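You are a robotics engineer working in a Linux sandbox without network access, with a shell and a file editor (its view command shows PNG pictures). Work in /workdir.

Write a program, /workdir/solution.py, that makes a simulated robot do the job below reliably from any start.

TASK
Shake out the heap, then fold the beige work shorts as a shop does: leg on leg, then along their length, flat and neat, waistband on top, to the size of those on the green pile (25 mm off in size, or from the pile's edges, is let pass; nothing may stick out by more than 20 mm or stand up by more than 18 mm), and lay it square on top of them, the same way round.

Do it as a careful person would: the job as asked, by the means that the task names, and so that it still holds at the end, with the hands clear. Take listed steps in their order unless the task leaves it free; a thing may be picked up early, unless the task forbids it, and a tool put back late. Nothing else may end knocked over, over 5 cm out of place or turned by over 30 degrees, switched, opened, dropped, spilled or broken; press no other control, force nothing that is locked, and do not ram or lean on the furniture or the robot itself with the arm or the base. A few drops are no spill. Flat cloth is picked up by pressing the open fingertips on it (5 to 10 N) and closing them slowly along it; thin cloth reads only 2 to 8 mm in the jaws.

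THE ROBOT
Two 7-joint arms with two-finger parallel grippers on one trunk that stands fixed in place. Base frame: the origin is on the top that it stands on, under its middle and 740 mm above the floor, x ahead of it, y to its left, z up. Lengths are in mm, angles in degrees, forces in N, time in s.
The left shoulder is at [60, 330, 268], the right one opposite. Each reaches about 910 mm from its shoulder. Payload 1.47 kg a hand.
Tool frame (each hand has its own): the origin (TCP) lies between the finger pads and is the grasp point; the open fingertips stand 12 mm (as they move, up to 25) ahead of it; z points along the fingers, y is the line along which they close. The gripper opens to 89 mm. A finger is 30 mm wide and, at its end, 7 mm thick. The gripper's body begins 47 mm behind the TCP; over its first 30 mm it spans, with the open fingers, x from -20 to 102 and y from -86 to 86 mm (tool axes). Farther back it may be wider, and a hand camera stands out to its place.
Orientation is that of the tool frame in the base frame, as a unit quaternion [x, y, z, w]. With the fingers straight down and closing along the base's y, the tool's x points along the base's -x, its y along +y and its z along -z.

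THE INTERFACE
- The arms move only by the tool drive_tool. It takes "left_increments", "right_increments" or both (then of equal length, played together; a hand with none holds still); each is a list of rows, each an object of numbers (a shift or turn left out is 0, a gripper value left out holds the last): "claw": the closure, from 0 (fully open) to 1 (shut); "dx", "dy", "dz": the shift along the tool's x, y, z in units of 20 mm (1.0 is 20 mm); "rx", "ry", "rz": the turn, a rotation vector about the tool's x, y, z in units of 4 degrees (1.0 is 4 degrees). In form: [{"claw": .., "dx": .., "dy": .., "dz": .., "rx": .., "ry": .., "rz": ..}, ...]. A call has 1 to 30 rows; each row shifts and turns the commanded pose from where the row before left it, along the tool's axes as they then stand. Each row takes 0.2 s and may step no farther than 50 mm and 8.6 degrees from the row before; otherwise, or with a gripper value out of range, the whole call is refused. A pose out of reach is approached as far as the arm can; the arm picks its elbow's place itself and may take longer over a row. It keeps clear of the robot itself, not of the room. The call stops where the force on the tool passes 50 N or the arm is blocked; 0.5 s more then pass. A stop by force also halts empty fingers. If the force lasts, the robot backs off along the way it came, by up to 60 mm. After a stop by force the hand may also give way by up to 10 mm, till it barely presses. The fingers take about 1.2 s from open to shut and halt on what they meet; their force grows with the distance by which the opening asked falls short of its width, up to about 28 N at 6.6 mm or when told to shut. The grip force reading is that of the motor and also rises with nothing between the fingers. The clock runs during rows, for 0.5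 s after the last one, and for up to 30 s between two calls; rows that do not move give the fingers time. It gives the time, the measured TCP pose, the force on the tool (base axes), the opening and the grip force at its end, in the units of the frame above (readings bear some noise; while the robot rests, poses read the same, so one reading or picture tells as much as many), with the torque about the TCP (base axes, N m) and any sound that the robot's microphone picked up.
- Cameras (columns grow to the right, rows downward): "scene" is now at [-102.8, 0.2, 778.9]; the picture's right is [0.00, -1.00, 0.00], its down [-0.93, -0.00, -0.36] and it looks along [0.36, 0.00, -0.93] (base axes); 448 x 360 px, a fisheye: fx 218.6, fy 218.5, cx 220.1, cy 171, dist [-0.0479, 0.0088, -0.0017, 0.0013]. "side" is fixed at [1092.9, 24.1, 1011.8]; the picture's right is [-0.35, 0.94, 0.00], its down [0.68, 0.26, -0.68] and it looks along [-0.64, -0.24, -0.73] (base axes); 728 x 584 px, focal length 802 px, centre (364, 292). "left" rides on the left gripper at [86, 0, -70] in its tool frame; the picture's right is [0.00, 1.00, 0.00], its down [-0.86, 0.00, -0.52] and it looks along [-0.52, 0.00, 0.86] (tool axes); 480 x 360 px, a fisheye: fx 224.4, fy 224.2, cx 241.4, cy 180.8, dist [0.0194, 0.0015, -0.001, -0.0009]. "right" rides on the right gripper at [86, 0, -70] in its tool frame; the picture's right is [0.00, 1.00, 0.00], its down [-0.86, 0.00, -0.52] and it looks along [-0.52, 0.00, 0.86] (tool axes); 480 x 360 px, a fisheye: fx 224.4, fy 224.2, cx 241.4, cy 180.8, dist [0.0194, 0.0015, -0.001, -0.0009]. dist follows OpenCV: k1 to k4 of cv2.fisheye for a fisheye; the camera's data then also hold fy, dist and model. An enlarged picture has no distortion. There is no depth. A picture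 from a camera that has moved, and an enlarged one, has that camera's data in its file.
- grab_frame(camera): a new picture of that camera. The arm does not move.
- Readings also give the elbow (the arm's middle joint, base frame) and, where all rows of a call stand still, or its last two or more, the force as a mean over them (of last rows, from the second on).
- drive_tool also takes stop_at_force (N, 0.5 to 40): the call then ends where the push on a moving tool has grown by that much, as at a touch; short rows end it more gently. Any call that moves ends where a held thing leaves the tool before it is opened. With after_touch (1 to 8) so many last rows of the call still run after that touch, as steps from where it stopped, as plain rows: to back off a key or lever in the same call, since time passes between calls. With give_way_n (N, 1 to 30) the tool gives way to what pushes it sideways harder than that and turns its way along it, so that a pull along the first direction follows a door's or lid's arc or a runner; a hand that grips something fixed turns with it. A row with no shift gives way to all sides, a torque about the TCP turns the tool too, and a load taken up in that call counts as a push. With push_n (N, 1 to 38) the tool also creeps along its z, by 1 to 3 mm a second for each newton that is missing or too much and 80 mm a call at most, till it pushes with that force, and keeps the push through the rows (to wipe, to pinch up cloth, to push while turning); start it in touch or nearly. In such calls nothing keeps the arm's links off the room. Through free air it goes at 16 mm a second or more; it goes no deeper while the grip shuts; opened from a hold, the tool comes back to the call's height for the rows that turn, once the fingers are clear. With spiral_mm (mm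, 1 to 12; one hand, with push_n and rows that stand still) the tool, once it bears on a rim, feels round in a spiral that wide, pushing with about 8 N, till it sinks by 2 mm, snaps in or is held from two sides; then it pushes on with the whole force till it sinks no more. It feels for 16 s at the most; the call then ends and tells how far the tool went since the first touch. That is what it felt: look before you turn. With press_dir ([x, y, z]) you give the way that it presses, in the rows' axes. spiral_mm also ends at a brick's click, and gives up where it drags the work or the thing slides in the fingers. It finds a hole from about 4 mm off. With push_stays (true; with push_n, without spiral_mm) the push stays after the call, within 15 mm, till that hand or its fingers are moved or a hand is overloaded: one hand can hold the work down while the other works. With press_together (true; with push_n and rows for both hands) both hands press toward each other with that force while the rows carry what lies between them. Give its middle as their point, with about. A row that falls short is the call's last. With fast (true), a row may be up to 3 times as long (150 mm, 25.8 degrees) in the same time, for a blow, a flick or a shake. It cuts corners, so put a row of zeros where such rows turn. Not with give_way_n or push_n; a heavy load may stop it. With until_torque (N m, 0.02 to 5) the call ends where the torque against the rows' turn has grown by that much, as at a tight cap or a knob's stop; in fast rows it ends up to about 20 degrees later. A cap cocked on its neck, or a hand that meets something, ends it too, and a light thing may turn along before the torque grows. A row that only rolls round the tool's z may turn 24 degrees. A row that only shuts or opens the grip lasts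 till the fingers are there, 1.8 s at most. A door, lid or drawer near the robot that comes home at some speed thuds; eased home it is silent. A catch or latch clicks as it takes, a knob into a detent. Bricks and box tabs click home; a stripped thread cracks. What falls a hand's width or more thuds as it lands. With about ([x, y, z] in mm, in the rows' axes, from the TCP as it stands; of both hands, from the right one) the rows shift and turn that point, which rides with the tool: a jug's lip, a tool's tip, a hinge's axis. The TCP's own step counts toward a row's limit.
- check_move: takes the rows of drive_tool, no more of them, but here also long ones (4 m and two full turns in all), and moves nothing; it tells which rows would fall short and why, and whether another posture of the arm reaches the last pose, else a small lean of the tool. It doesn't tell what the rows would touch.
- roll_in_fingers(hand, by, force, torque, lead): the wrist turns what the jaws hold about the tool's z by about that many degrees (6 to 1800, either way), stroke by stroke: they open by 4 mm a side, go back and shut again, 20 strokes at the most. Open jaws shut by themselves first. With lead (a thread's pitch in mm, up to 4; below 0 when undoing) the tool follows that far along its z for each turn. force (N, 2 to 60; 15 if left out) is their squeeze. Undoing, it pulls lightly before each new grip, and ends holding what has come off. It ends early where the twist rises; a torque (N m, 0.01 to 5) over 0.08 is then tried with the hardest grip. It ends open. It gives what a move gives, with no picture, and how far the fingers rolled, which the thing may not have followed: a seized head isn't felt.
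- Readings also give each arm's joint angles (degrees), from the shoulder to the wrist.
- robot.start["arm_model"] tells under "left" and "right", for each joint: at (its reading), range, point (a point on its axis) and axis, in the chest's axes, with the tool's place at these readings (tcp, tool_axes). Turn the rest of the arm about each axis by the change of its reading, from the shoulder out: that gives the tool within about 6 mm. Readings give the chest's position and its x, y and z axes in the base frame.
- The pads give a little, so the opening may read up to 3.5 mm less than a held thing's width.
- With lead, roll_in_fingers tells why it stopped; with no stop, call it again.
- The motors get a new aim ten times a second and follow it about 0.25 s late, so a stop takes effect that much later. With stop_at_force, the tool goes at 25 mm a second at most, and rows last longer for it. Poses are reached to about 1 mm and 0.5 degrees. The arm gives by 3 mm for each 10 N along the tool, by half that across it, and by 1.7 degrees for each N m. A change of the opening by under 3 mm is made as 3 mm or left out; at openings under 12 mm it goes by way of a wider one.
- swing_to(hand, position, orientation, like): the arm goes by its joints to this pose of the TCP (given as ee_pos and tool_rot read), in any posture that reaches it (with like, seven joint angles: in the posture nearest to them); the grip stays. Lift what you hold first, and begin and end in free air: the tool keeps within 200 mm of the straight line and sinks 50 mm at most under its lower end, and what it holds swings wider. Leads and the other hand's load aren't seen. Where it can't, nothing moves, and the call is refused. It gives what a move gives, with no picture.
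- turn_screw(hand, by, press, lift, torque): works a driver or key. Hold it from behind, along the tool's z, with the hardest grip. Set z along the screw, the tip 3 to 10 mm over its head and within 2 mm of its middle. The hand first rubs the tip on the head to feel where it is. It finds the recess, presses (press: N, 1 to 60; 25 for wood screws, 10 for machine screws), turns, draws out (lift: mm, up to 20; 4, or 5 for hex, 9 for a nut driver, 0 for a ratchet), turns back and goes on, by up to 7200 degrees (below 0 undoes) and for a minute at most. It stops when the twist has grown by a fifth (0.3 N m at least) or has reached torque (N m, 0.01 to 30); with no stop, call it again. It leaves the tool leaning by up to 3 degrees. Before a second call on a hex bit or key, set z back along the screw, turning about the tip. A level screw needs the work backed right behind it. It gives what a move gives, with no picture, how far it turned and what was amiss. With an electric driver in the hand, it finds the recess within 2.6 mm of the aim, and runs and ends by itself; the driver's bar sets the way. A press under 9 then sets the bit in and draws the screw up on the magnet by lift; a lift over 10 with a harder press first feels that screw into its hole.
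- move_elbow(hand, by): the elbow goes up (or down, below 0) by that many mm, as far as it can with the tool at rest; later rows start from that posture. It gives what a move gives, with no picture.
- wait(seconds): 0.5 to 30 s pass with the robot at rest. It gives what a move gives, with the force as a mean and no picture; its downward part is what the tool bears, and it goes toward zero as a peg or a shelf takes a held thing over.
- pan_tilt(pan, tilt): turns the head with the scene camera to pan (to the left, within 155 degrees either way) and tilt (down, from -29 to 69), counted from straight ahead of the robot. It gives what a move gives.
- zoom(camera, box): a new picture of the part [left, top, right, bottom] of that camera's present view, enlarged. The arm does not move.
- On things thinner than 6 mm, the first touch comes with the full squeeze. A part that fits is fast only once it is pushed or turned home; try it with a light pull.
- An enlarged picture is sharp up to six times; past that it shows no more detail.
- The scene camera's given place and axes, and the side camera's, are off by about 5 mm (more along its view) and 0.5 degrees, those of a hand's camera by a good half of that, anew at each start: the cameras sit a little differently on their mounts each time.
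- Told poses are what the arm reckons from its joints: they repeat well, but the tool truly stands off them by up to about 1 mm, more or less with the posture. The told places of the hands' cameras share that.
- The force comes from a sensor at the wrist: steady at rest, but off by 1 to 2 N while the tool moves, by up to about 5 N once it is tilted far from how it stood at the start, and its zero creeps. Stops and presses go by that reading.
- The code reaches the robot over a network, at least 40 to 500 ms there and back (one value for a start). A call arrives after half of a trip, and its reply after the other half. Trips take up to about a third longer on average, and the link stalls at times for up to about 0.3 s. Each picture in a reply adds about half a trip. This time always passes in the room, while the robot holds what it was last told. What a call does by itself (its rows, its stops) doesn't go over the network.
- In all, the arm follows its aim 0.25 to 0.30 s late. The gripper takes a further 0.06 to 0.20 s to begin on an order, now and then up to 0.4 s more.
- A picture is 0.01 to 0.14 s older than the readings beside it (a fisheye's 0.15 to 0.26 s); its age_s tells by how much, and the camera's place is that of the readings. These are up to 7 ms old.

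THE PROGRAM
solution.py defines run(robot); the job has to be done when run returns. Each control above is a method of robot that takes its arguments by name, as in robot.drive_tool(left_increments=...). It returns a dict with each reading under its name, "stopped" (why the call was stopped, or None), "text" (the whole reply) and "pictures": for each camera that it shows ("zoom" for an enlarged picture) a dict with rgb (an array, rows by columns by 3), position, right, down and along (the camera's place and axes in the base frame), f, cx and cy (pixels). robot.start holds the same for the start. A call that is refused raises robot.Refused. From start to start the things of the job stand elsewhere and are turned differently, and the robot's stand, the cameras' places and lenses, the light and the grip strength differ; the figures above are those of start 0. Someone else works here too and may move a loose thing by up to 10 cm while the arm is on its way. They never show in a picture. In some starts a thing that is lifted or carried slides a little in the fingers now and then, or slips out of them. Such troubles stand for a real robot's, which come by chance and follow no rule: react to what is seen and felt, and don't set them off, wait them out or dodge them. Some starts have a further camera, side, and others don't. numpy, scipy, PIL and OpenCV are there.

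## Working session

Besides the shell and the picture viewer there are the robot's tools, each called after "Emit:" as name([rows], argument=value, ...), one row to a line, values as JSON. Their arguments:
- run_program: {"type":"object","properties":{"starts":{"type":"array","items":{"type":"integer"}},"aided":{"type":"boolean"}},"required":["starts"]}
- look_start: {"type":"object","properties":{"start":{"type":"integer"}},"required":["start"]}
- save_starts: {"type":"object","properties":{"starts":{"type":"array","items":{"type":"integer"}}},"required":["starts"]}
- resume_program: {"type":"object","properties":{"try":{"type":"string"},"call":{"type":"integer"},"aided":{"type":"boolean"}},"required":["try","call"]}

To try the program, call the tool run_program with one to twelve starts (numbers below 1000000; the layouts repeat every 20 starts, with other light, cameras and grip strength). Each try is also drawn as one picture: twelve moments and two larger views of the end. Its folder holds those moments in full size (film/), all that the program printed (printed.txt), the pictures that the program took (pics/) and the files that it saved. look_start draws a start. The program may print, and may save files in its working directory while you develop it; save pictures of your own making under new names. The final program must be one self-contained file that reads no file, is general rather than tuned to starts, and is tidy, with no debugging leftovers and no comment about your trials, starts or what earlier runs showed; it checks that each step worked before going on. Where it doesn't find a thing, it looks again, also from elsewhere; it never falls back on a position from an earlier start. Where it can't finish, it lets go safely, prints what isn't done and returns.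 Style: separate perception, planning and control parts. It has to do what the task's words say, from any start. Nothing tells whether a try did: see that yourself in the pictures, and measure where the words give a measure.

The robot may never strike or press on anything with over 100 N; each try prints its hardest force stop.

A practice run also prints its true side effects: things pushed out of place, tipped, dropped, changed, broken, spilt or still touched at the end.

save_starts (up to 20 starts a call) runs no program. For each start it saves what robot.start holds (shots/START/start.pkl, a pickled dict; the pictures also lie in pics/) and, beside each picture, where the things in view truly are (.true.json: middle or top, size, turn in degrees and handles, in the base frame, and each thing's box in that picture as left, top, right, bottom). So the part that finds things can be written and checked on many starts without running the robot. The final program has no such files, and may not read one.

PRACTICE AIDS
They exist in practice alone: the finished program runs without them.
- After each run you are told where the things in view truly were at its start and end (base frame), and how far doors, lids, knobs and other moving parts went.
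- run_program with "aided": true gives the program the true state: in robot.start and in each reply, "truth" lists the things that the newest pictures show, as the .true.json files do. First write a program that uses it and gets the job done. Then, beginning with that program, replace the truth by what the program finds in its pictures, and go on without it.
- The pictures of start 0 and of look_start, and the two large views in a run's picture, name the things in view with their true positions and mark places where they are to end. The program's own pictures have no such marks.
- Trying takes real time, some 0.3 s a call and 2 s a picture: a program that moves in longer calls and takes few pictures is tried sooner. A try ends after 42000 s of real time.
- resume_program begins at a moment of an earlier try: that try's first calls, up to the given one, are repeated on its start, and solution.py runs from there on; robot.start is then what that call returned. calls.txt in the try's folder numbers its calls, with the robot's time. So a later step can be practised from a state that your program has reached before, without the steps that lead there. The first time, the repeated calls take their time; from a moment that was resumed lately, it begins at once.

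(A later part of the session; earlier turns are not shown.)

```bash
cd /workdir; cat dev/a_head.py dev/b_see.py
```

```text
from collections import namedtuple
from contextlib import suppress
from functools import partial

import cv2
import numpy as np
from scipy import ndimage as ndi
from scipy.spatial.distance import cdist
from scipy.spatial.transform import Rotation as Rot

HANDS = ('left', 'right')
BASE = {'left': np.array([60., 330.]), 'right': np.array([60., -330.])}
WALL_Y = -480.
FINGERTIP = 25.
MOST_TWIST = 157.
HAND_OUTLINE = np.array([[0, 86, -60], [0, -86, -60], [115, 25, -70], [115, -25, -70]])
RADII = (50, 8)
SWIVELS = {'left': range(-32, 33, 8), 'right': range(-8, 57, 8), 'stretched': range(-32, 33, 8)}
SEEDS = {'left': [11, -25, 0, 115, 0, 90, 0], 'right': [-60, -40, 55, 110, 32, 96, 0], 'stretched': [30, 15, 0, 80, 0, 90, 0]}


class Setback(Exception):
    """A step did not go as it should."""


class Refusal(Setback):
    """The robot would not begin a step."""


class Miss(Setback):
    """The cloth does not come up between the fingers at this place."""


class Flaw(Exception):
    """The shorts lie folded on the pile, but not as they should."""


def other(hand):
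    return HANDS[hand == 'left']


def unit(v):
    v = np.asarray(v, float)
    return v / (np.linalg.norm(v, axis=-1, keepdims=True) + 1e-9)


def heading(deg):
    return np.array([np.cos(np.radians(deg)), np.sin(np.radians(deg))])


def bearing(v):
    return np.degrees(np.arctan2(v[1], v[0]))


def left_of(v):
    return np.stack([-v[..., 1], v[..., 0]], -1)


def near_angle(angle, to, period=360.):
    return to + (angle - to + period / 2) % period - period / 2


def pose(xy, z, yaw, lean=(0., 0.)):
    """A hand pose. yaw: where its camera side faces; lean: where the fingers point, in degrees off the plumb line."""
    return np.array([xy[0], xy[1], z, yaw, lean[0], lean[1]], float)


def overhang(lean):
    """From the TCP to the shut fingertips, as seen from above."""
    return FINGERTIP * np.sin(np.radians(np.linalg.norm(lean))) * unit(lean)


def reach(hand, xy, z, yaw, lean=(0., 0.)):
    """The pose with the fingertips over xy, leaning to or from the shoulder as much more as the arm needs to get there."""
    out = np.asarray(xy, float) - BASE[hand]
    given = np.dot(lean, unit(out))
    extra = np.array(sorted(np.arange(-45., 91 - given), key=abs))
    sin, cos = np.sin(np.radians(given + extra)), np.cos(np.radians(given + extra))
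    wrist = np.hypot(np.linalg.norm(out) - (247 + FINGERTIP) * sin - 76 * cos, z - 268 + 247 * cos - 76 * sin)
    strain = np.maximum(0, np.maximum(wrist - 612, 200 - wrist))
    lean = lean + extra[np.argmin(strain)] * unit(out)
    return pose(xy - overhang(lean), z, np.clip(yaw, bearing(out) - MOST_TWIST, bearing(out) + MOST_TWIST), lean)


def rotation(p):
    upright = Rot.from_euler('ZY', [p[3] + 180, 180], degrees=True)
    return Rot.from_rotvec([p[5], -p[4], 0], degrees=True) * upright


def pose_of(position, quaternion, yaw_near):
    turn = Rot.from_quat(quaternion)
    finger = turn.apply([0, 0, 1])
    lean = unit(finger[:2]) * np.degrees(np.arccos(np.clip(-finger[2], -1, 1)))
    side = (Rot.from_rotvec([-lean[1], lean[0], 0], degrees=True) * turn).apply([1, 0, 0])
    return pose(position, position[2], near_angle(bearing(side), yaw_near), lean)


def sample(ways, step, turn):
    """Cuts the hands' waypoints into equally many short steps."""
    paths = {hand: [] for hand in ways}
    for i in range(1, len(next(iter(ways.values())))):
        legs = {hand: way[i] - way[i - 1] for hand, way in ways.items()}
        n = max(max(np.linalg.norm(d[:3]) / step, (abs(d[3]) + np.linalg.norm(d[4:])) / turn) for d in legs.values())
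        n = max(1, int(np.ceil(n)))
        for hand, d in legs.items():
            paths[hand] += [ways[hand][i - 1] + d * k / n for k in range(1, n + 1)]
    return paths


def gap(body, other_body):
    """How far (about mm) two arms are apart."""
    return min(cdist(own, theirs).min() - own_radius - their_radius
               for own, own_radius in zip(body, RADII) for theirs, their_radius in zip(other_body, RADII))


def off_dead_point(q):
    """How far (0 to 1) a posture is from that in which the shoulder cannot move the elbow every way."""
    return np.hypot(np.sin(np.radians(q[1])), np.cos(np.radians(q[2])))


class Chain:
    """One arm's kinematics, to foresee where its elbow goes along a path."""

    def __init__(self, hand, start):
        model, chest = start['arm_model'][hand], np.array(start['chest position'])
        self.hand = hand
        self.points, self.axes = np.array(model['point']) + chest, unit(model['axis'])
        self.zero, self.range = np.array(model['at']), np.array(model['range'])
        self.tcp, self.tool = np.array(model['tcp']) + chest, np.array(model['tool_axes']).T

    def forward(self, q):
        turns = Rot.from_rotvec(self.axes * np.radians(q - self.zero)[:, None]).as_matrix()
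        frame, shift, points, axes = np.eye(3), np.zeros(3), [], []
        for point, axis, turn in zip(self.points, self.axes, turns):
            points.append(frame @ point + shift)
            axes.append(frame @ axis)
            shift, frame = shift + frame @ (point - turn @ point), frame @ turn
        return frame @ self.tcp + shift, frame @ self.tool, np.array(points), np.array(axes)

    def yaw_guess(self, q):
        """The hand's yaw, counted on past half a turn as the last joint is."""
        tcp, tool, _, _ = self.forward(np.r_[q[:6], 0])
        untwisted = pose_of(tcp, Rot.from_matrix(tool).as_quat(), bearing(tcp[:2] - BASE[self.hand]))
        return untwisted[3] + (q[6] if self.hand == 'left' else -q[6])

    def solve(self, q, target, rounds=3, swivel=None):
        """Least joint motion to the target, if asked with the elbow swung that far left. Gives the joints and the miss."""
        goal = rotation(target).as_matrix()
        for _ in range(rounds):
            tcp, tool, points, axes = self.forward(q)
            error = np.r_[(target[:3] - tcp) / 300, Rot.from_matrix(goal @ tool.T).as_rotvec()]
            jac = np.vstack([np.cross(axes, tcp - points).T / 300, axes.T])
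            if swivel is not None:
                line = unit(points[5] - points[1])
                left = unit(np.cross([0, 0, 1], line))
                normal = heading(-swivel) @ [left, np.cross(line, left)]
                error = np.r_[error, normal @ (points[1] - points[3]) / 600]
                jac = np.vstack([jac, np.r_[np.cross(axes[:3], points[3] - points[:3]) @ normal / 600, np.zeros(4)]])
            step = np.degrees(jac.T @ np.linalg.solve(jac @ jac.T + 1e-4 * np.eye(len(jac)), error))
            q = np.clip(q + step * min(1, 20 / (np.abs(step).max() + 1e-9)), *self.range.T)
        return q, 300 * np.linalg.norm(error[:6])

    def body(self, q):
        """Points along the arm's links, from the elbow's housing on, and round its hand."""
        tcp, tool, points, axes = self.forward(q)
        elbow, wrist = points[3], points[5]
        links = [np.linspace(elbow - 70 * axes[3], points[4], 5), np.linspace(elbow, points[4], 5), points[6],
                 np.linspace(points[1], elbow, 4), np.linspace(wrist, tcp - 110 * tool[:, 2], 3), points[1] + 125 * axes[1]]
        return np.vstack(links), tcp + HAND_OUTLINE @ tool.T

    def room(self, q):
        """How far (about mm) this posture is from the wall, the head's pole, the joints' ends and the shoulder's dead point."""
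        links, hand = self.body(q)
        ends = np.minimum(q - self.range[:, 0], self.range[:, 1] - q).min()
        wall, pole = min(links[:, 1].min() - 45, hand[:, 1].min() - 10) - WALL_Y, np.hypot(*links[:11, :2].T).min() - 70
        return min(wall, pole, 16 + 120 * off_dead_point(q), links[5, 2] - 200, 8 * (ends - 3), 5 * (q[3] - 25), 5 * (q[5] + 30))

    def follow(self, q, path):
        """The postures that the arm will take along the path, and the least room among them."""
        postures, least = [q], self.room(q)
        for target in path:
            q, miss = self.solve(q, target)
            if miss > 2:
                q, miss = self.solve(q, target, 8)
            postures.append(q)
            least = min(least, self.room(q), 100 - 20 * miss)
        return postures, least

    def postures(self, target, seed):
        """Elbow-up postures that reach the target, with the elbow at different places."""
        q = np.array(SEEDS[seed], float)
        tcp, tool, _, _ = self.forward(q)
        first = pose_of(tcp, Rot.from_matrix(tool).as_quat(), 0)
        twist = np.clip(first[3] - target[3], -170, 170)
        q[6] += twist if self.hand == 'right' else -twist
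        first[3] -= twist
        swivels = SWIVELS[seed]
        for between in np.linspace(first, target, 12):
            q, _ = self.solve(q, between, 3, np.median(swivels) if seed == 'right' else None)
        return [self.solve(self.solve(q, target, 10, swivel)[0], target)[0] for swivel in swivels]

    def best_posture(self, ways, now=None, stretched=False, other_body=None):
        """The posture to begin these waypoints in, and the least room along them."""
        path = sample({self.hand: np.array([ways[0], *ways])}, 60, 15)[self.hand]
        postures, options = self.postures(ways[0], 'stretched' if stretched else self.hand), []
        if now is not None and np.linalg.norm(self.forward(now)[0] - ways[0][:3]) < 30:
            postures += [self.solve(now + [roll, 0, -roll, 0, 0, 0, 0], ways[0], 10)[0] for roll in (-40, -25, -12, 12, 25, 40)]
        for q in postures:
            room, effort = self.follow(q, path)[1], 0
            if other_body is not None:
                room = min(room, gap(self.body(q), other_body) - 20)
            if now is not None:
                room = min(room, min(self.room(k) for k in np.linspace(now, q, 8)[1:]) + 25 + 2 * max(0, -self.room(now)))
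                effort = np.abs(q - now)[:3].max()
            options.append((min(room, 60) - .05 * abs(q[4]) - .08 * effort, room, q))
        _, room, q = max(options, key=lambda option: option[0])
        return q, room


def best_pair(chains, ways, stretched):
    """The postures for both arms to begin their waypoints in, so that they keep clear of each other too."""
    paths = sample({hand: np.array(way) for hand, way in ways.items()}, 70, 20)
    options = {hand: [] for hand in HANDS}
    for hand, chain in chains.items():
        for q in chain.postures(ways[hand][0], 'stretched' if hand in stretched else hand):
            postures, room = chain.follow(q, paths[hand])
            options[hand].append((q, room, [chain.body(k) for k in postures]))
    pairs = []
    for left, left_room, left_bodies in options['left']:
        for right, right_room, right_bodies in options['right']:
            rooms = np.minimum([left_room, right_room, min(map(gap, left_bodies, right_bodies)) - 35], 70)
            pairs.append((rooms.min() + .2 * rooms.sum() - .05 * abs(left[4]), {'left': left, 'right': right}, rooms))
    best = max(pairs, key=lambda pair: pair[0])
    log('pair_room', best[2], best[1])
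    return best[1]


# ---------------------------------------------------------------- perception

WAIST, HIPS, PILE_TOP = 378., 515., 32.
ORIGIN = np.array([40., -500.])
GRID = np.stack(np.meshgrid(np.arange(760.), np.arange(1260.), indexing='ij'), -1) + ORIGIN
TINTS = {'table': (-.25, .22), 'beige': (.17, -.39), 'green': (-.18, -.3), 'grey': (0, -.02), 'yellow': (.2, -1.5),
         'wood': (.55, -.45)}


def camera_axes(picture):
    return np.array([picture['right'], picture['down'], picture['along']])


def project(picture, xy, z):
    points = np.concatenate([xy, np.full_like(xy[..., :1], z)], -1)
    q = (points - picture['position']) @ camera_axes(picture).T
    if picture.get('model') == 'fisheye':
        radius = np.hypot(q[..., 0], q[..., 1]) + 1e-9
        angle = np.arctan2(radius, q[..., 2])
        scale = angle * np.polyval([*picture['dist'][::-1], 1], angle ** 2) / radius
    else:
        scale = 1 / np.maximum(q[..., 2], 1e-3)
    return np.stack([picture['cx'] + picture['f'] * scale * q[..., 0],
                     picture['cy'] + picture.get('fy', picture['f']) * scale * q[..., 1]], -1)


def plan_view(pictures, z):
    """The pictures laid on the level z, 1 mm a pixel; later ones cover earlier ones. The gripper's body is left out."""
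    view = np.zeros((*GRID.shape[:2], 3), np.float32)
    best = np.full(GRID.shape[:2], -1.)
    for i, picture in enumerate(pictures):
        uv = project(picture, GRID, z).astype(np.float32)
        rows, columns = picture['rgb'].shape[:2] * np.array([.85 if picture.get('model') == 'fisheye' else 1, 1])
        inside = np.minimum(np.minimum(uv[..., 0], columns - 1 - uv[..., 0]), np.minimum(uv[..., 1], rows - 1 - uv[..., 1]))
        rank = np.where(inside > 1, inside + 1000 * (i > 0), -1)
        warped = cv2.remap(picture['rgb'], uv[..., 0], uv[..., 1], cv2.INTER_CUBIC)
        view[rank > best] = warped[rank > best]
        best = np.maximum(best, rank)
    return view


def at(image, xy):
    """The image's values at these places of the table."""
    index = np.moveaxis(np.asarray(xy) - ORIGIN, -1, 0)
    return ndi.map_coordinates(np.asarray(image, np.float32), index, order=1, mode='nearest')


def blur(image, sigma):
    return cv2.GaussianBlur(image, (0, 0), sigma)


def sort_colours(view):
    """A mask for each tint, after taking out the colour cast by the blue table. Pale is what bright light makes of beige."""
    smooth = blur(view, 1.2)
    tint = np.log((smooth[..., [0, 2]] + 4) / (smooth[..., 1:2] + 4))
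    lit = view.max(-1) > 22
    table = lit & (tint[..., 1] - tint[..., 0] > .25)
    if table.sum() > 5000:
        tint -= np.clip(np.median(tint[table], 0) - TINTS['table'], -.15, .15) * .7
    weight = np.array([1.5, 1], np.float32)
    nearest = np.argmin([np.linalg.norm((tint - np.float32(t)) * weight, axis=-1) for t in TINTS.values()], 0)
    red, green, blue = np.moveaxis(smooth, -1, 0)
    warmth = np.where(red > 220, 16, np.maximum(16, 1.1 * (red - green)))
    pale = (red > 165) & (red > green - 4) & (green > blue + warmth) & (blue > .6 * red)
    return {'pale': pale} | {name: lit & (nearest == i) & (~pale | (name == 'beige')) for i, name in enumerate(TINTS)}


def disc(radius):
    return cv2.getStructuringElement(cv2.MORPH_ELLIPSE, (2 * radius + 1,) * 2)


def solid(mask, radius):
    """The mask without its specks and threads."""
    return cv2.morphologyEx(mask.astype(np.uint8), cv2.MORPH_OPEN, disc(radius))


def around(mask, radius):
    return cv2.dilate(solid(mask, 4), disc(radius)) > 0


def largest(mask, within=True):
    mask = cv2.morphologyEx(solid(mask, 3), cv2.MORPH_CLOSE, disc(2))
    labels, count = ndi.label(mask)
    if count == 0:
        return mask > 0
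    sizes = ndi.sum(mask & within, labels, np.arange(1, count + 1))
    return ndi.binary_fill_holes(labels == 1 + np.argmax(sizes))


def far_edge(table):
    """How far ahead the table's top ends."""
    band = (GRID[0, :, 1] > -440) & (GRID[0, :, 1] < 400)
    share = table[:, band].mean(1)
< truncated lines 331-346 >

    def __init__(self, tip, inward):
        self.tip, self.inward = tip, inward


class Corner(Spot):
    """A corner of the outline. An edge of it is free unless it soon runs under a fold."""

    def __init__(self, rim, index):
        near, far = ([rim[(index + sense * np.arange(*span)) % len(rim)] for sense in (1, -1)] for span in ((5, 17), (6, 32)))
        self.edges = [unit(arm[-4:].mean(0) - arm[:4].mean(0)) for arm in near]
        self.angle = np.degrees(np.arccos(np.clip(self.edges[0] @ self.edges[1], -1, 1)))
        inward = unit(unit(far[0].mean(0) - rim[index]) + unit(far[1].mean(0) - rim[index]))
        super().__init__(rim[index] - 2 * inward, inward)
        self.stitches, self.band = 0., left_of(inward)
        turns = [bends(rim, 8)[(index + sense * np.arange(45)) % len(rim)] for sense in (1, -1)]
        self.free_edges = [edge for edge, turn in zip(self.edges, turns) if turn.min() > -35 or turn.argmin() >= 30]

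    def examine(self, picture):
        """Finds out from an enlargement whether the waistband ends here, and on which side it runs."""
        light = np.log(picture['rgb'].mean(-1, dtype=np.float32) + 8)
        strengths = [self.stitching(picture, light, edge, sense) for edge, sense in zip(self.edges, (1, -1))]
        self.stitches = max(strengths)
        self.band = left_of(self.inward) * (-1 if strengths[0] > strengths[1] else 1)

    def hand(self):
        """The hand on whose side this end of the waistband comes to lie without being turned over."""
        return 'right' if self.band @ left_of(self.inward) > 0 else 'left'

    def merit(self):
        """How much this looks like an end of the waistband."""
        return min(self.stitches, 30) - max(0, self.angle - 95)

    def is_likely(self):
        return self.stitches >= 15 and 66 <= self.angle <= 122

    def is_sure(self):
        return self.stitches >= 22 and 75 <= self.angle <= 106

    def stitching(self, picture, light, edge, sense):
        """Over how many mm the waistband's double line of stitches runs beside this edge."""
        along, across = np.meshgrid(np.arange(-6., 44), np.arange(24., 52, .5), indexing='ij')
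        best = 0
        for skew in range(-24, 25, 4):
            way = heading(bearing(edge) + skew)
            uv = project(picture, self.tip + along[..., None] * way + across[..., None] * sense * left_of(way), 5)
            strip = ndi.gaussian_filter(ndi.map_coordinates(light, [uv[..., 1], uv[..., 0]], order=1), (3, 1))
            for half in (4, 5, 6):
                outer, first, middle, second, inner = (strip[:, 12 + k * half:44 + k * half] for k in range(-2, 3))
                depth = np.minimum(np.minimum(outer, middle) - first, np.minimum(inner, middle) - second)
                depth = ndi.maximum_filter1d(depth, 3, axis=1)
                best = max(best, np.clip((depth - .004) / .02, 0, 1).sum(0).max())
        return best


def bends(rim, reach_mm):
    """How far the outline turns left at each of its points."""
    ahead, behind = np.roll(rim, -reach_mm, 0) - rim, rim - np.roll(rim, reach_mm, 0)
    return np.degrees(np.arctan2(np.sum(left_of(behind) * ahead, 1), np.sum(ahead * behind, 1)))


def corners(rim):
    bend = bends(rim, 18)
    peaks = (bend > 35) & (bend == ndi.maximum_filter1d(bend, 41, mode='wrap'))
    return [Corner(rim, i) for i in np.flatnonzero(peaks)]


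def box_over(picture, places, z):
    """The box in the picture that holds these places at the level z."""
    uv = project(picture, places, z)
    rows, columns = picture['rgb'].shape[:2]
    low = np.clip(uv.min(0), 0, [columns - 30, rows - 30])
    return np.r_[low, np.clip(uv.max(0), low + 30, [columns, rows])].round().astype(int).tolist()


def box_round(picture, middle, radius):
    return box_over(picture, middle + radius * np.array([[1., 1], [1, -1], [-1, 1], [-1, -1]]), 5)


def tiles(picture, points, size=430):
    """Boxes in the picture whose enlargements cover these places of the table."""
    low, high = points.min(0) - 25, points.max(0) + 25
    cuts = [np.linspace(a, b, 1 + int(np.ceil((b - a) / size))) for a, b in zip(low, high)]
    rows, columns = picture['rgb'].shape[:2]
    for xs in zip(cuts[0], cuts[0][1:]):
        for ys in zip(cuts[1], cuts[1][1:]):
            uv = project(picture, np.array([[x, y] for x in xs for y in ys]), 5)
            box = np.clip([uv.min(0) - 3, uv.max(0) + 3], 0, [columns, rows])
            if (box[1] - box[0]).min() > 20:
                yield box.ravel().round().astype(int).tolist()


def washed_out(view, beige, edge, hands):
    """Where the light turns the cloth white. The arms, which rise outward from their hands, are white too."""
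    white = (view.min(-1) > 215) & (GRID[..., 0] < edge + 20) & (GRID[..., 1] > WALL_Y + 30) & (GRID[..., 0] > 140)
    for tip in hands:
        white &= (GRID - tip) @ unit(tip - [420, -80]) < -30
    return ndi.binary_propagation(white & around(beige, 18), mask=white & around(beige, 150))


class Scene:
    """The shorts, as one look from above shows them at that level, perhaps held by hands or expected near a place."""

    def __init__(self, pictures, level=10, hands=(), near=None):
        self.view = plan_view(pictures, level)
        self.colours = sort_colours(self.view)
        self.edge = far_edge(self.colours['table'])
        beige = self.colours['beige'] | self.colours['pale'] & (GRID[..., 0] < self.edge)
        beige = (beige | washed_out(self.view, beige, self.edge, hands)) & ~around(self.colours['yellow'], 12)
        self.cloth = largest(beige, GRID[..., 0] < self.edge - 10 if near is None else np.linalg.norm(GRID - near, axis=-1) < 90)
        self.points = GRID[self.cloth]
        if len(self.points) < 10000:
            raise Setback('the shorts are not in sight')
        self.rim = outline(self.cloth)
        self.corners = corners(self.rim)

    def corner_at(self, place):
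        return min(self.corners, key=lambda corner: np.linalg.norm(corner.tip - place), default=None)

    def near_side(self, holder):
        """The way across the shorts that trail from this place, toward the robot."""
        across = left_of(unit(self.points.mean(0) - holder))
        return -across * np.sign(across[0])

    def thick_spot(self, near):
        """The spot on the outline, near this place, that has plenty of cloth behind it."""
        depth = ndi.distance_transform_edt(self.cloth)
        inner = GRID[depth >= min(45, depth.max())]
        middle = inner[np.argmin(np.linalg.norm(inner - near, axis=1))]
        tip = self.rim[np.argmin(np.linalg.norm(self.rim - middle, axis=1))]
        return Spot(tip, unit(middle - tip))


class Frame:
    """Axes on the table: along the shorts from the waist to the hems, and across them to the left."""

    def __init__(self, origin, angle):
        self.origin, self.angle = origin, angle
        self.axes = np.array([heading(angle), heading(angle + 90)])

    def local(self, xy):
        return (xy - self.origin) @ self.axes.T

    def place(self, along, across):
        return self.origin + np.array([along, across]) @ self.axes

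    def sides(self, rim, stations):
        """How far to the left the outline's right and left edges are, at these distances from the waist."""
        local = self.local(rim)
        cuts = [local[np.abs(local[:, 0] - along) < 2, 1] for along in stations]
        return np.array([(cut.min(), cut.max()) if len(cut) else (0, 0) for cut in cuts]).T

    def extent(self, rim):
        """The outline's near, right, far and left bounds."""
        return np.percentile(self.local(rim), [1, 99], axis=0).ravel()

    def edge_spot(self, rim, along, side):
        """The place on the outline's left (1) or right (-1) edge, so far from the waist."""
        before, here, after = self.sides(rim, (along - 15, along, along + 15))[int(side > 0)]
        edge = unit(self.place(along + 15, after) - self.place(along - 15, before))
        return Spot(self.place(along, here), -side * left_of(edge))


def square_to_right_edge(rim):
    """The frame of folded shorts: at their near end, on their straight right edge."""
    counts = []
    for angle in np.arange(-30, 30.1, .5):
        across = rim @ heading(angle + 90)
        counts.append((np.clip(1 - (across - np.percentile(across, 3)) / 6, 0, 1).sum(), angle))
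    angle = max(counts)[1]
    local = Frame(np.zeros(2), angle).local(rim)
    right = np.percentile(local[:, 1], 8)
    near = np.percentile(local[(local[:, 1] > right + 25) & (local[:, 1] < right + 150), 0], 20)
    return Frame(Frame(np.zeros(2), angle).place(near, right), angle)


class Pile:
    def __init__(self, pictures):
        self.view = plan_view(pictures, PILE_TOP)
        green = largest(sort_colours(self.view)['green'])
        if green.sum() < 30000:
            raise Setback('the green pile is not in sight')
        self.points, self.rim = GRID[green], outline(green)
        self.frame = square_to_right_edge(self.rim)
        self.extent = self.frame.extent(self.rim)

    def beyond(self, xy):
        """How far these places are outside the pile's bounds."""
        local = self.frame.local(xy)
        return np.maximum(self.extent[:2] - local, local - self.extent[2:]).max(-1)


class Packet(Scene):
    """The folded shorts on the pile."""

    def __init__(self, pile, pictures):
        super().__init__(pictures, PILE_TOP + 15)
        self.frame, self.extent = pile.frame, pile.frame.extent(self.rim)
        errors = self.extent - pile.extent
        strayed = pile.beyond(GRID[largest(self.colours['green'])]).max(initial=0)
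        self.misfit = max(*np.abs(errors), *np.abs(errors[2:] - errors[:2]), strayed)
        self.errors = np.r_[errors, strayed]  # debug

    def top_edge(self, along):
        """How far to the left the top layer reaches, so far from the pile's near end."""
        near, right, far, _ = self.extent
        return right + np.interp(along, (near, far - 50), (WAIST / 2 - 15, HIPS / 2))


def grain(picture, xy, z):
    """The fine pattern of light and dark that the picture shows at these places, if they are at the level z."""
    uv = project(picture, xy, z).astype(np.float32)
    light = np.log(cv2.remap(picture['rgb'], uv[..., 0], uv[..., 1], cv2.INTER_LINEAR).mean(-1, dtype=np.float32) + 8)
    fine = blur(light, .8) - blur(light, 4)
    return fine / np.sqrt(blur(fine ** 2, 3) + 1e-7)


def surface(pictures, places, levels, within):
    """The level at which three pictures show the same grain, and where that is sure: in large patches without steps."""
    likeness, least = [], []
    for z in levels:
        a, b, c = (grain(picture, places, z) for picture in pictures)
        pairs = [blur(product, 6) for product in (a * b, b * c, c * a)]
        likeness.append(np.mean(pairs, 0))
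        least.append(np.min(pairs, 0))
    best = np.argmax(likeness, 0)
    matched = np.take_along_axis(np.array(least), best[None], 0)[0] > .3
    patches, _ = ndi.label(within & matched & (ndi.morphological_gradient(levels[best], 3) <= 4))
    return levels[best], (patches > 0) & (np.bincount(patches.ravel())[patches] > 1500)


class Relief:
    """How far the packet's top stands above its flat parts."""

    def __init__(self, packet, pictures):
        near, right, far, left = packet.extent
        local = np.stack(np.meshgrid(np.arange(near, far), np.arange(right, left), indexing='ij'), -1)
        self.places = packet.frame.origin + local @ packet.frame.axes
        inside = at(ndi.distance_transform_edt(packet.cloth), self.places) > 6
        on_top = inside & (local[..., 1] < packet.top_edge(local[..., 0]))
        heights, known = surface(pictures, self.places, PILE_TOP + np.arange(64), on_top)
        flat = np.percentile(heights[known], 35) if known.any() else 0
        self.rise = blur(ndi.median_filter(np.where(known, heights - flat, 0), 11), 2)
        log('relief known %.2f flat %.0f rise %.1f' % (known.sum() / on_top.sum(), flat, self.rise.max()))

    def humps(self, least, count=12):
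        """The highest places, a fingertip apart, from the near side on."""
        rise, found = self.rise.copy(), []
        while rise.max() > least and len(found) < count:
            found.append(self.places[np.unravel_index(rise.argmax(), rise.shape)])
            rise[np.linalg.norm(self.places - found[-1], axis=-1) < 22] = 0
        return sorted(found, key=lambda xy: xy[0])


def mirror_frame(scene, left, right):
    """The frame on the middle of the waist about which the outline is most alike, and how far its halves differ."""
    rim = scene.rim[scene.rim[:, 0] < scene.edge - 15][::3]
    distance = ndi.distance_transform_edt(scene.cloth) + ndi.distance_transform_edt(~scene.cloth)
    options = []
    for turn in np.arange(-6, 6.1, .5):
        angle = bearing(left - right) - 90 + turn
        for shift in range(-12, 13, 2):
            frame = Frame((left + right) / 2 + shift * heading(angle + 90), angle)
            mirrored = frame.origin + (frame.local(rim) * [1, -1]) @ frame.axes
            misses = at(distance, mirrored) * (mirrored[:, 0] < scene.edge - 15)
            options.append((misses.mean(), np.percentile(misses, 95), frame))
    _, miss, frame = min(options, key=lambda option: option[0])
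    return frame, miss


class Lay:
    """The shorts as they lie after being drawn onto the table by the waistband, whose ends were let go at these places."""

    def __init__(self, scene, ends):
        self.scene = scene
        self.corners = {hand: scene.corner_at(ends[hand]) for hand in HANDS}
        left, right = (self.corners[hand].tip for hand in HANDS)
        self.corners['left'].band, self.corners['right'].band = unit(right - left), unit(left - right)
        self.waist = np.linalg.norm(left - right)
        self.frame, self.lopsided = mirror_frame(scene, left, right)
        self.hips = np.ptp(self.frame.sides(scene.rim, [250]))
        log('lay', left, right, self.waist, self.frame.origin, self.frame.angle, self.lopsided, self.hips)

    def shows_waist(self):
        return WAIST - 70 < self.waist < WAIST + 25

    def is_wide(self, leeway=1.):
        return self.shows_waist() and self.hips > HIPS - 20 * leeway

    def is_flat(self, leeway):
        return self.is_wide(leeway) and self.waist > WAIST - 48 and self.lopsided < 10 + 4 * leeway

    def halving_error(self, halved):
        """How far the outline of the halved shorts is from that of this lay's left half."""
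        length = min(440, self.frame.local(np.array([self.scene.edge - 25, self.frame.origin[1] + 140]))[0])
        stations = np.arange(40, length, 20)
        right, left = self.frame.sides(halved.rim, stations)
        wanted = self.frame.sides(self.scene.rim, stations)[1]
        near = self.frame.extent(halved.rim)[0]
        log('half right', right.round(), 'left', (left - wanted).round(), 'near', near)
        return max(np.abs(left - wanted).max(), -right.min(), np.abs(right[stations < 240]).max(), -near)
```

```bash
cd /workdir; cat dev/c_arms.py; sed -n 88,114p dev/b_see.py
```

```text
# ---------------------------------------------------------------- control

SWING_Z = 150.


class Arms:
    def __init__(self, robot):
        self.robot, self.state = robot, robot.start
        self.chains = {hand: Chain(hand, robot.start) for hand in HANDS}
        self.holding = {}       # the grips of the hands that hold the shorts, the older one first
        self.stretched = set()  # the hands that are to work with the elbow swung in

    def read(self, hand, name):
        return np.array(self.state[f'{hand}_{name}'], float)

    def pose(self, hand, yaw_near=None):
        if yaw_near is None:
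            yaw_near = self.chains[hand].yaw_guess(self.read(hand, 'joint angles'))
        return pose_of(self.read(hand, 'ee_pos'), self.read(hand, 'tool_rot'), yaw_near)

    def tip(self, hand):
        now = self.pose(hand)
        return now[:2] + overhang(now[4:])

    def span(self):
        return np.linalg.norm(self.tip('left') - self.tip('right'))

    def call(self, name, **arguments):
        try:
            self.state = getattr(self.robot, name)(**arguments)
        except self.robot.Refused as refusal:
            raise Refusal(f'{name} was refused: {refusal}')
        return self.state['stopped']

    def forget(self, hands):
        self.holding = {hand: grip for hand, grip in self.holding.items() if hand not in hands}

    def check_hold(self):
        if empty := [hand for hand in self.holding if self.read(hand, 'width') < .6]:
            self.forget(empty)
            raise Setback(f'the {empty[0]} hand has lost the shorts')

    def rows(self, hand, path):
        place, turn, rows = self.read(hand, 'ee_pos'), Rot.from_quat(self.read(hand, 'tool_rot')), []
        for target in path:
            shift = turn.inv().apply(target[:3] - place) / 20
            spin = (turn.inv() * rotation(target)).as_rotvec(degrees=True) / 4
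            rows.append(dict(zip(('dx', 'dy', 'dz', 'rx', 'ry', 'rz'), map(float, (*shift, *spin)))))
            place, turn = target[:3], rotation(target)
        return rows

    def move(self, goals, step=45., room=2., **options):
        """Straight legs through each hand's waypoints, played together. True if a touch that was asked for ended it."""
        paths = sample({hand: np.vstack([self.pose(hand), ways]) for hand, ways in goals.items()}, step, 8)
        while any(paths.values()):
            for hand, path in paths.items():
                self.make_room(hand, path, room)
            count = 30 if options else min(self.foreseeable(hand, path) for hand, path in paths.items())
            parts, paths = ({hand: path[part] for hand, path in paths.items()} for part in (np.s_[:count], np.s_[count:]))
            rows = {f'{hand}_increments': self.rows(hand, part) for hand, part in parts.items()}
            stopped = self.call('drive_tool', **rows, **options)
            self.check_hold()
            if stopped and 'stop_at_force' in options and 'as was asked' in stopped:
                return True
            if stopped:
                raise Setback(stopped)
            for hand, part in parts.items():
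                if np.linalg.norm(part[-1][:3] - self.read(hand, 'ee_pos')) > 15:
                    raise Setback(f'the {hand} arm fell short')
        return False

    def foreseeable(self, hand, path):
        """How many steps to go at once: few near the shoulder's dead point, where the elbow may stray toward the wall."""
        postures, _ = self.chains[hand].follow(self.read(hand, 'joint angles'), path[:26])
        return next((i + 4 for i, q in enumerate(postures) if hand == 'right' and off_dead_point(q) < .33), 30)

    def make_room(self, hand, path, wanted):
        """Takes another posture first, if high enough for that, where the present one lacks room along this path."""
        chain, joints = self.chains[hand], self.read(hand, 'joint angles')
        room = chain.follow(joints, sample({hand: np.array([self.pose(hand), *path])}, 45, 10)[hand])[1]
        if room < min(wanted, chain.room(joints) - 5):
            ways = [self.pose(hand), *path]
            better = self.foresee(hand, ways)[1]
            log('make_room', hand, room, better)
            if better > max(room + 10, -10) and ways[0][2] > SWING_Z:
                with suppress(Refusal):
                    return self.swing(hand, ways)
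            if room < -10:
                raise Setback(f'the {hand} arm has no room for its move')

    def foresee(self, hand, ways, others_joints=None):
        """The posture to begin these waypoints in and the least room along them, with the other arm at rest."""
        if others_joints is None:
            others_joints = self.read(other(hand), 'joint angles')
        body = self.chains[other(hand)].body(others_joints)
        return self.chains[hand].best_posture(ways, self.read(hand, 'joint angles'), hand in self.stretched, body)

    def swing(self, hand, ways, joints=None):
        if joints is None:
            joints, _ = self.foresee(hand, ways)
        stopped = self.call('swing_to', hand=hand, position=ways[0][:3].tolist(),
                            orientation=rotation(ways[0]).as_quat().tolist(), like=joints.tolist())
        if stopped:
            raise Setback(stopped)
        self.check_hold()

    def begin(self, hand, ways, joints=None):
        """Goes through free air to the first waypoint, in the posture that suits all of them."""
        self.rise([hand])
        try:
            self.swing(hand, ways, joints)
        except Refusal:
            log('refused', hand, ways[0])
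            middle = (self.pose(hand) + ways[0]) / 2
            out = middle[:2] - BASE[hand]
            self.swing(hand, [reach(hand, BASE[hand] + unit(out) * max(np.linalg.norm(out), 430), 380, middle[3])])
            try:
                self.swing(hand, ways, joints)
            except Refusal:
                self.move({hand: ways[:1]}, room=15)

    def begin_both(self, ways):
        postures = best_pair(self.chains, ways, self.stretched)
        for hand in HANDS[::-1]:
            self.begin(hand, ways[hand], postures[hand])

    def jaws(self, openings):
        self.call('drive_tool', **{f'{hand}_increments': [{'claw': float(1 - mm / 89)}] for hand, mm in openings.items()})

    def pinch(self, grips, force=7):
        """Presses the open fingertips on the cloth and closes them along it."""
        self.jaws({grip.hand: grip.bite.opening for grip in grips})
        self.move({grip.hand: grip.approach()[1:] for grip in grips})
        rows = {}
        for grip in grips:
            opening, sweep = grip.bite.opening, grip.bite.sweep
            shift = sweep * np.sign(grip.inward @ heading(grip.yaw - 90)) / 160
            closing = [{'claw': float(1 - mm / 89), 'dy': float(shift)} for mm in np.linspace(opening, 12, 9)[1:]]
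            rows[f'{grip.hand}_increments'] = [{'claw': 1 - opening / 89}] * 4 + closing + [{'claw': 1.}]
        self.call('drive_tool', push_n=force, **rows)
        self.move({grip.hand: [self.pose(grip.hand) + [0, 0, 8, 0, 0, 0]] for grip in grips})
        self.tighten([grip.hand for grip in grips])
        self.holding |= {grip.hand: grip for grip in grips if self.read(grip.hand, 'width') > 1}

    def tighten(self, hands):
        """Jaws that have halted before their full squeeze are eased and shut again."""
        for _ in range(3):
            weak = [hand for hand in hands if self.read(hand, 'grasp_force') < 14]
            if not weak:
                return
            self.jaws({hand: self.read(hand, 'width') + 3 for hand in weak})
            self.jaws({hand: 0 for hand in weak})

    def release(self, hands, opening=40):
        """Opens the jaws and draws the fingers back out of the cloth."""
        self.forget(hands)
        self.jaws({hand: opening for hand in hands})
        if low := self.below(hands, SWING_Z):
            self.move({hand: [p - np.r_[rotation(p).apply([0, 0, 70]), 0, 0, 0]] for hand, p in low.items()}, 20, -np.inf)

    def rise(self, hands, z=SWING_Z):
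        if low := self.below(hands, z - 10):
            self.move({hand: [reach(hand, p[:2], z, p[3])] for hand, p in low.items()}, room=-np.inf)

    def below(self, hands, z):
        return {hand: self.pose(hand) for hand in hands if self.pose(hand)[2] < z}
    sizes = ndi.sum(mask & within, labels, np.arange(1, count + 1))
    return ndi.binary_fill_holes(labels == 1 + np.argmax(sizes))


def far_edge(table):
    """How far ahead the table's top ends."""
    band = (GRID[0, :, 1] > -440) & (GRID[0, :, 1] < 400)
    share = table[:, band].mean(1)
    return GRID[np.flatnonzero(ndi.minimum_filter1d(share, 5) > .1).max(initial=0), 0, 0] + 3


def outline(mask):
    """The mask's rim in steps of 1 mm, counter-clockwise."""
    rim = max(cv2.findContours(mask.astype(np.uint8), cv2.RETR_EXTERNAL, cv2.CHAIN_APPROX_NONE)[0], key=len)
    rim = ndi.gaussian_filter1d(rim[:, 0, ::-1] + ORIGIN, 2, axis=0, mode='wrap')
    if np.sum(rim[:, 0] * np.roll(rim[:, 1], -1) - rim[:, 1] * np.roll(rim[:, 0], -1)) < 0:
        rim = rim[::-1]
    rim = np.vstack([rim, rim[:1]])
    along = np.r_[0, np.cumsum(np.linalg.norm(np.diff(rim, axis=0), axis=1))]
    return np.stack([np.interp(np.arange(along[-1]), along, rim[:, k]) for k in (0, 1)], -1)


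class Spot:
    """A place on the outline, and the way from it into the cloth."""

    def __init__(self, tip, inward):
        self.tip, self.inward = tip, inward
```

```bash
cd /workdir; sed -n 1,330p dev/d_job.py
```

```text
# ---------------------------------------------------------------- planning

PARK = {'left': pose((330, 470), 400, 0), 'right': pose((250, -335), 850, 0, (70, 0))}
LOOKOUTS = [(445, -100), (445, 100), (480, -200), (450, 350)]
SIDE = {'left': 1, 'right': -1}
TOUCH_Z, HOVER_Z, PAT_Z = 40., 180., PILE_TOP + 29
Bite = namedtuple('Bite', 'opening inset sweep tilt thickness', defaults=(0., 0., 1.))
NIP, SCOOP, PLEAT, TUFT = Bite(32., 11.), Bite(32., 10., 10., 5.), Bite(36., 24.), Bite(36., 48.)
SECOND_BITES = {NIP: SCOOP, SCOOP: PLEAT, PLEAT: TUFT}
FOLD_GRIP, FOLD_DEPTH = 232., 34.
SHORT, ONWARD = 3., 6.
VEER, LAID_AT, MIDDLE = 13., 228., 122.
TENSION = 6.
TURNS = {'facing': (0, 90, 180, 30), 'averted': (180, 250, 0, 150)}
LAYING_OUT, DRAGGING = ((.3, 500), (.65, 260), (1, 45)), ((.35, 620), (.7, 480), (1, 300), (1, 45))


def natural_yaw(hand, xy):
    return bearing(np.asarray(xy) - BASE[hand])


def viewpoint(place, z=490):
    """Where a hand's camera has this place in the middle of its picture."""
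    return pose(np.asarray(place) - [110, 0], z, 0, (15, 0))


class Grip:
    """A hand's pinch of a spot on the outline, with the jaws closing along the way into the cloth."""

    def __init__(self, hand, spot, bite=NIP, facing=None, level=0.):
        self.hand, self.spot, self.bite, self.level = hand, spot, bite, level
        natural = natural_yaw(hand, spot.tip)
        self.yaw = near_angle(near_angle(bearing(self.inward) + 90, natural if facing is None else facing, 180), natural)

    @property
    def inward(self):
        return self.spot.inward

    @property
    def xy(self):
        return self.spot.tip + self.bite.inset * self.inward

    def above(self, z):
        lean = self.bite.tilt * self.inward
        return reach(self.hand, self.xy - (z - 28) * np.radians(lean), z + self.level, self.yaw, lean)

    def approach(self):
        """From where the hand looks at the spot, clear of the other arm's shoulder, down to the cloth."""
        away = self.xy - BASE[other(self.hand)]
        aside = unit(away) * max(0, 250 - np.linalg.norm(away))
        return [self.above(HOVER_Z) + np.r_[aside, 0, 0, 0, 0], self.above(85), self.above(TOUCH_Z)]


class EndGrip(Grip):
    """A grip on what is taken for an end of the waistband. The hand's camera is facing along the band, or averted from it."""

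    def __init__(self, hand, corner, facing=None):
        super().__init__(hand, corner, NIP, facing)
        self.camera = 'facing' if heading(self.yaw) @ corner.band > 0 else 'averted'
        self.trails = 0

    def turn(self):
        """How the hand is turned for the next trail. At first the band comes to lie on the robot's side."""
        return TURNS[self.camera][self.trails % len(TURNS[self.camera])]


class BrimGrip(Grip):
    """A grip along the free edge of a corner that barely shows from under a fold."""

    def __init__(self, hand, corner):
        self.edge = corner.free_edges[0]
        super().__init__(hand, corner)

    @property
    def inward(self):
        return self.edge

    def drawing_path(self):
        outward = unit((self.spot.inward @ self.edge) * self.edge - self.spot.inward)
        return [reach(self.hand, self.xy + out * outward, z, self.yaw) for out, z in ((15, 45), (60, TOUCH_Z))]


def fetching_path(grip, heap):
    """Drags a corner out of the heap to where the other hand gets at it well."""
    goal = np.array([300, -20 + 50 * SIDE[grip.hand]])
    yaw = grip.yaw + near_angle(bearing(heap - goal) - bearing(grip.inward), 0)
    return [grip.above(80), reach(grip.hand, goal - 30 * unit(goal - grip.xy), 80, yaw), reach(grip.hand, goal, TOUCH_Z, yaw)]


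def trail_path(grip, start, edge, pile):
    """Up till the shorts hang from this hand, and down along the table, so that they trail out behind it."""
    hand, far, left = grip.hand, min(edge - 120, 520), pile.frame.origin[1]
    turn, stations = (grip.turn(), LAYING_OUT) if isinstance(grip, EndGrip) else (90, DRAGGING)
    first, last = np.array({'left': ((far, -270), (290, min(left - 60, 210))),
                            'right': ((far, left - 100), (380, -320 if turn else -345))}[hand])
    high = np.array([420, -80])
    yaw = near_angle(bearing(last - first) + 90 * SIDE[hand], natural_yaw(hand, high)) + turn * SIDE[hand]
    return [reach(hand, (start[:2] + high) / 2, max(400, start[2]), start[3]),
            reach(hand, high, 720, yaw, (25, -25 * SIDE[hand])), reach(hand, first, 700, yaw),
            *[reach(hand, first + share * (last - first), z, yaw) for share, z in stations]]


def far_end_merit(corner, holder, scene, trails):
    """How much a corner of the trailed shorts looks like the far end of the waistband that is held at this place."""
    offset, stitches = corner.tip - holder, min(corner.stitches, 30)
    distance, doubt = np.linalg.norm(offset), {1: 0, 2: 6}.get(trails, 12) if offset @ scene.near_side(holder) > 20 else 12
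    astray = 2 * max(0, 190 - distance) + max(0, distance - 350) / 4
    return stitches / 2 + min(distance - 250, 60) / 10 - max(0, corner.angle - 108) / 3 - astray - doubt


class Spread:
    """Waypoints (ahead, height) of both hands with these grips on the waistband."""

    def __init__(self, edge, pile, grips):
        self.yaws = {grip.hand: SIDE[grip.hand] * {'facing': -110, 'averted': 70}[grip.camera] for grip in grips}
        self.middle = min(-15, pile.frame.origin[1] - 305)
        waist_x = max(edge - 475, 60 + np.sqrt(max(0, 210 ** 2 - (158 + self.middle) ** 2)))
        self.hang = [(420, 560)]
        self.shake = [(490, 500), (410, 570)] * 2 + self.hang
        self.draw = [(edge + 60, 520), (edge + 50, 90), (400, 60), (waist_x, 42)]
        self.preview = self.ways(self.hang + self.shake[:1] + self.draw + [(waist_x + 10, 110)], WAIST - 20)

    def ways(self, points, span):
        return {hand: [reach(hand, (x, self.middle + side * span / 2), z, self.yaws[hand]) for x, z in points]
                for hand, side in SIDE.items()}


def turning_path(grip, frame, gap):
    """Over the frame's middle line, as a page is turned; the cloth below the hand begins `gap` off that line."""
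    along, across = frame.local(grip.xy)
    turn = near_angle(-2 * (bearing(grip.inward) - frame.angle - 90), 0)
    width = -across - gap
    stations = [(-.55, .58), (0, .9), (0, .88), (.55, .52), (.85, .2), (1, 0)]
    path = []
    for i, (out, up) in enumerate(stations, 1):
        place = frame.place(along + ONWARD * i / 6, out * width + (-gap if i < 3 else gap - SHORT))
        path.append(reach(grip.hand, place, TOUCH_Z + up * (width - 15), grip.yaw + turn * i / 6))
    return path


def cross_fold_grips(lay, halved):
    """Grips on both edges of the halved shorts; the left one reaches round the edges of both legs."""
    edges = {hand: lay.frame.edge_spot(halved.rim, FOLD_GRIP, side) for hand, side in SIDE.items()}
    lower_leg = lay.frame.edge_spot(lay.scene.rim, FOLD_GRIP, 1)
    opening = np.clip((lower_leg.tip - edges['left'].tip) @ lower_leg.inward, 0, 25) + FOLD_DEPTH + 7
    both_legs = Bite(opening, inset=opening / 2 - 7, sweep=opening / 2 - 2, tilt=10., thickness=3.3)
    return [Grip('right', edges['right'], SCOOP), Grip('left', edges['left'], both_legs)]


def carrying_lean(hand, pile):
    """The hands lean apart while they carry the halved shorts."""
    return {'left': -25, 'right': 6}[hand] * pile.frame.axes[1]


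def lifting_path(grip, frame, pile):
    place = frame.place(FOLD_GRIP + 10, frame.local(grip.xy)[1] - grip.bite.sweep * SIDE[grip.hand])
    return [reach(grip.hand, place, z, frame.angle, carrying_lean(grip.hand, pile) * share) for z, share in ((100, .5), (350, 1))]


def laying_path(hand, pile, span):
    """The hanging legs touch the pile first and are drawn onto it; the waist's part comes down on top of them."""
    stations = [(40, 1, 345), (40, 1, 270), (60, 1, 225), (LAID_AT - 34, .1, 100), (LAID_AT, 0, 72)]
    return [reach(hand, pile.frame.place(along, MIDDLE + VEER * share + SIDE[hand] * span / 2), z, pile.frame.angle,
                  carrying_lean(hand, pile)) for along, share, z in stations]


def patting_places(packet):
    """Rows over the top layer, to and fro, from the waistband to the fold, so that slack is worked out into the fold."""
    near, right, far, _ = packet.extent
    places = []
    for i, along in enumerate([near + 25, near + 75, *(far - np.array([150, 115, 88, 62, 36, 10]))]):
        row = np.linspace(right + 18, packet.top_edge(along) - 14, min(4 + i // 2, 6))
        places += [packet.frame.place(along, across) for across in row[::(-1) ** i]]
    return places


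def patting_path(places, yaw):
    """Straight down and up with the left fingertips. Repeated waypoints let the arm catch up, so that it drags nothing."""
    return [reach('left', xy, PAT_Z + z, yaw) for xy in places for z in (48, 48, 0, 0, 0, 48, 48)]


# ---------------------------------------------------------------- the job

MOST_MISFIT, MOST_RISE = 25., 18.
PATIENCE = 1400.  # seconds after which no new attempt to lay the shorts flat is begun


class Job:
    def __init__(self, robot):
        self.robot, self.arms = robot, Arms(robot)
        self.pile = self.edge = None
        self.hold = None        # where the shorts were last held as they were laid down
        self.ends = {}          # where the hands have just left ends of the waistband
        self.tried = []         # places that were no good since the shorts last moved
        self.spreads = 0        # how often they have been spread since they were last trailed
        self.drawn_out = False  # whether a corner has been drawn out since then
        self.folded = False

    @property
    def clock(self):
        return self.arms.state['clock']

    @property
    def anchor(self):
        """The older of the grips that hold an end of the waistband."""
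        return next((grip for grip in self.arms.holding.values() if isinstance(grip, EndGrip)), None)

    # Looking

    def park(self, hand):
        if hand not in self.arms.holding and np.linalg.norm(self.arms.pose(hand) - PARK[hand]) > 10:
            self.arms.begin(hand, [PARK[hand]])

    def picture(self, hand):
        return self.robot.grab_frame(camera=hand)['pictures'][hand]

    def enlarge(self, hand, box):
        return self.robot.zoom(camera=hand, box=box)['pictures']['zoom']

    def look(self, hand, places, kind):
        """Looks down on these places in turn, till what is sought is in sight. Gives it and the wide picture."""
        self.park(other(hand))
        for place in places:
            self.arms.begin(hand, [viewpoint(place)])
            self.arms.jaws({hand: 80})
            wide = self.picture(hand)
            try:
                return kind([wide] + [self.enlarge(hand, box) for box in tiles(wide, kind([wide]).points)]), wide
            except Setback as setback:
                missing = setback
        raise missing

    def survey(self):
        hand = 'left' if 'right' in self.arms.holding else 'right'
        held = [self.arms.tip(holder) for holder in self.arms.holding]
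        scene, wide = self.look(hand, LOOKOUTS, partial(Scene, hands=held))
        self.edge = self.edge or scene.edge
        scene.corners = [corner for corner in scene.corners if corner.tip[0] < self.edge - 5
                         and all(np.linalg.norm(corner.tip - xy) > 150 for xy in held)]
        for corner in scene.corners:
            corner.examine(self.enlarge(hand, box_round(wide, corner.tip + 30 * corner.inward, 65)))
        note(self, scene, 'survey')
        return scene

    def find_pile(self, green):
        places = ([green.mean(0)] if len(green) else []) + [(450, 450), (450, 200)]
        self.pile, _ = self.look('left', places, Pile)
        log('pile', self.pile.frame.origin, self.pile.frame.angle, self.pile.extent)

    def look_at_packet(self, aside=0):
        packet, _ = self.look('left', [self.pile.points.mean(0) - [0, aside], *LOOKOUTS], partial(Packet, self.pile))
        note(self, packet, 'packet')
        log('errors near right far left strayed', packet.errors, packet.misfit)
        return packet

    def confirm(self, grip):
        """Looks at the spot from straight above, and moves the grip to where the spot is now."""
        wide, spot = self.picture(grip.hand), grip.spot
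        scene = Scene([wide, self.enlarge(grip.hand, box_round(wide, spot.tip, 70))], 10 + grip.level, near=spot.tip)
        alike = [corner.tip for corner in scene.corners if isinstance(spot, Corner) and corner.inward @ spot.inward > .7]
        for places, most in ((alike, 25), (scene.rim, 20)):
            place = min(places, key=lambda xy: np.linalg.norm(xy - spot.tip), default=np.inf)
            if np.linalg.norm(place - spot.tip) < most:
                log('confirm', grip.hand, spot.tip, place - spot.tip, most)
                spot.tip = place
                return
        raise Setback('the shorts are not where they were')

    # Taking hold and letting go

    def take(self, grips, later):
        """Takes these grips, in postures that suit the waypoints that follow; a pinch that gets too little is tried again."""
        arms, ways = self.arms, {grip.hand: grip.approach() + later[grip.hand] for grip in grips}
        if len(grips) == 2:
            arms.begin_both(ways)
        else:
            self.park(other(grips[0].hand))
            arms.begin(grips[0].hand, ways[grips[0].hand])
        empty = grips
        for last in (False, False, True):
            arms.jaws({grip.hand: 70 for grip in grips})
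            for grip in empty:
                self.confirm(grip)
            arms.pinch(grips)
            empty = [grip for grip in grips if grip.hand not in arms.holding]
            grips = [grip for grip in grips if grip in empty or not last and arms.read(grip.hand, 'width') < grip.bite.thickness]
            if not grips:
                return
            log('MISS', [(grip.hand, grip.bite, arms.read(grip.hand, 'width')) for grip in grips])
            arms.release([grip.hand for grip in grips])
            for grip in grips:
                grip.bite = SECOND_BITES.get(grip.bite, grip.bite._replace(inset=grip.bite.inset + 5))
            arms.move({grip.hand: grip.approach()[:1] for grip in grips})
        raise Miss('the cloth does not come up between the fingers')

    def let_go(self, hands=HANDS, z=SWING_Z):
        self.arms.release(hands)
        self.arms.rise(hands, z)
        self.arms.stretched = set()

    def stretch(self, direction, force, most):
        """Moves the left hand away from the right one till the cloth between them is taut. Gives their distance."""
        goal = self.arms.pose('left') + np.r_[(most - self.arms.span()) * direction, 0, 0, 0, 0]
        self.arms.move({'left': [goal]}, step=10, stop_at_force=force)
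        return self.arms.span()

    def recover(self, keep=True):
        """After a setback one hand at most keeps its hold; if it has lifted the shorts, it draws them out on the table."""
        arms = self.arms
        with suppress(Setback):
            arms.check_hold()
        lifted = [grip for hand, grip in arms.holding.items() if not arms.below([hand], 100)]
        trailed = [self.anchor] if self.anchor and self.anchor.trails else []
        kept = (trailed + sorted(lifted, key=lambda grip: grip is not self.anchor))[:keep]
        if busy := {*arms.holding, *arms.below(HANDS, HOVER_Z + 40)} - {grip.hand for grip in kept}:
            self.let_go(sorted(busy))
        arms.stretched = set()
        if kept and kept[0] in lifted:
            self.trail(kept[0])

    # Shaking out

    def trail(self, grip):
        """Lifts and shakes the shorts with one hand and lays them down behind it. It holds on to an end of the waistband."""
        arms, hand = self.arms, grip.hand
        ways = trail_path(grip, arms.pose(hand), self.edge, self.pile)
        self.tried, self.ends, self.hold, self.spreads, self.drawn_out = [ways[-1][:2]], {}, ways[-1][:2], 0, False
        log('trail', hand, *([grip.camera, grip.turn()] if isinstance(grip, EndGrip) else []))
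```

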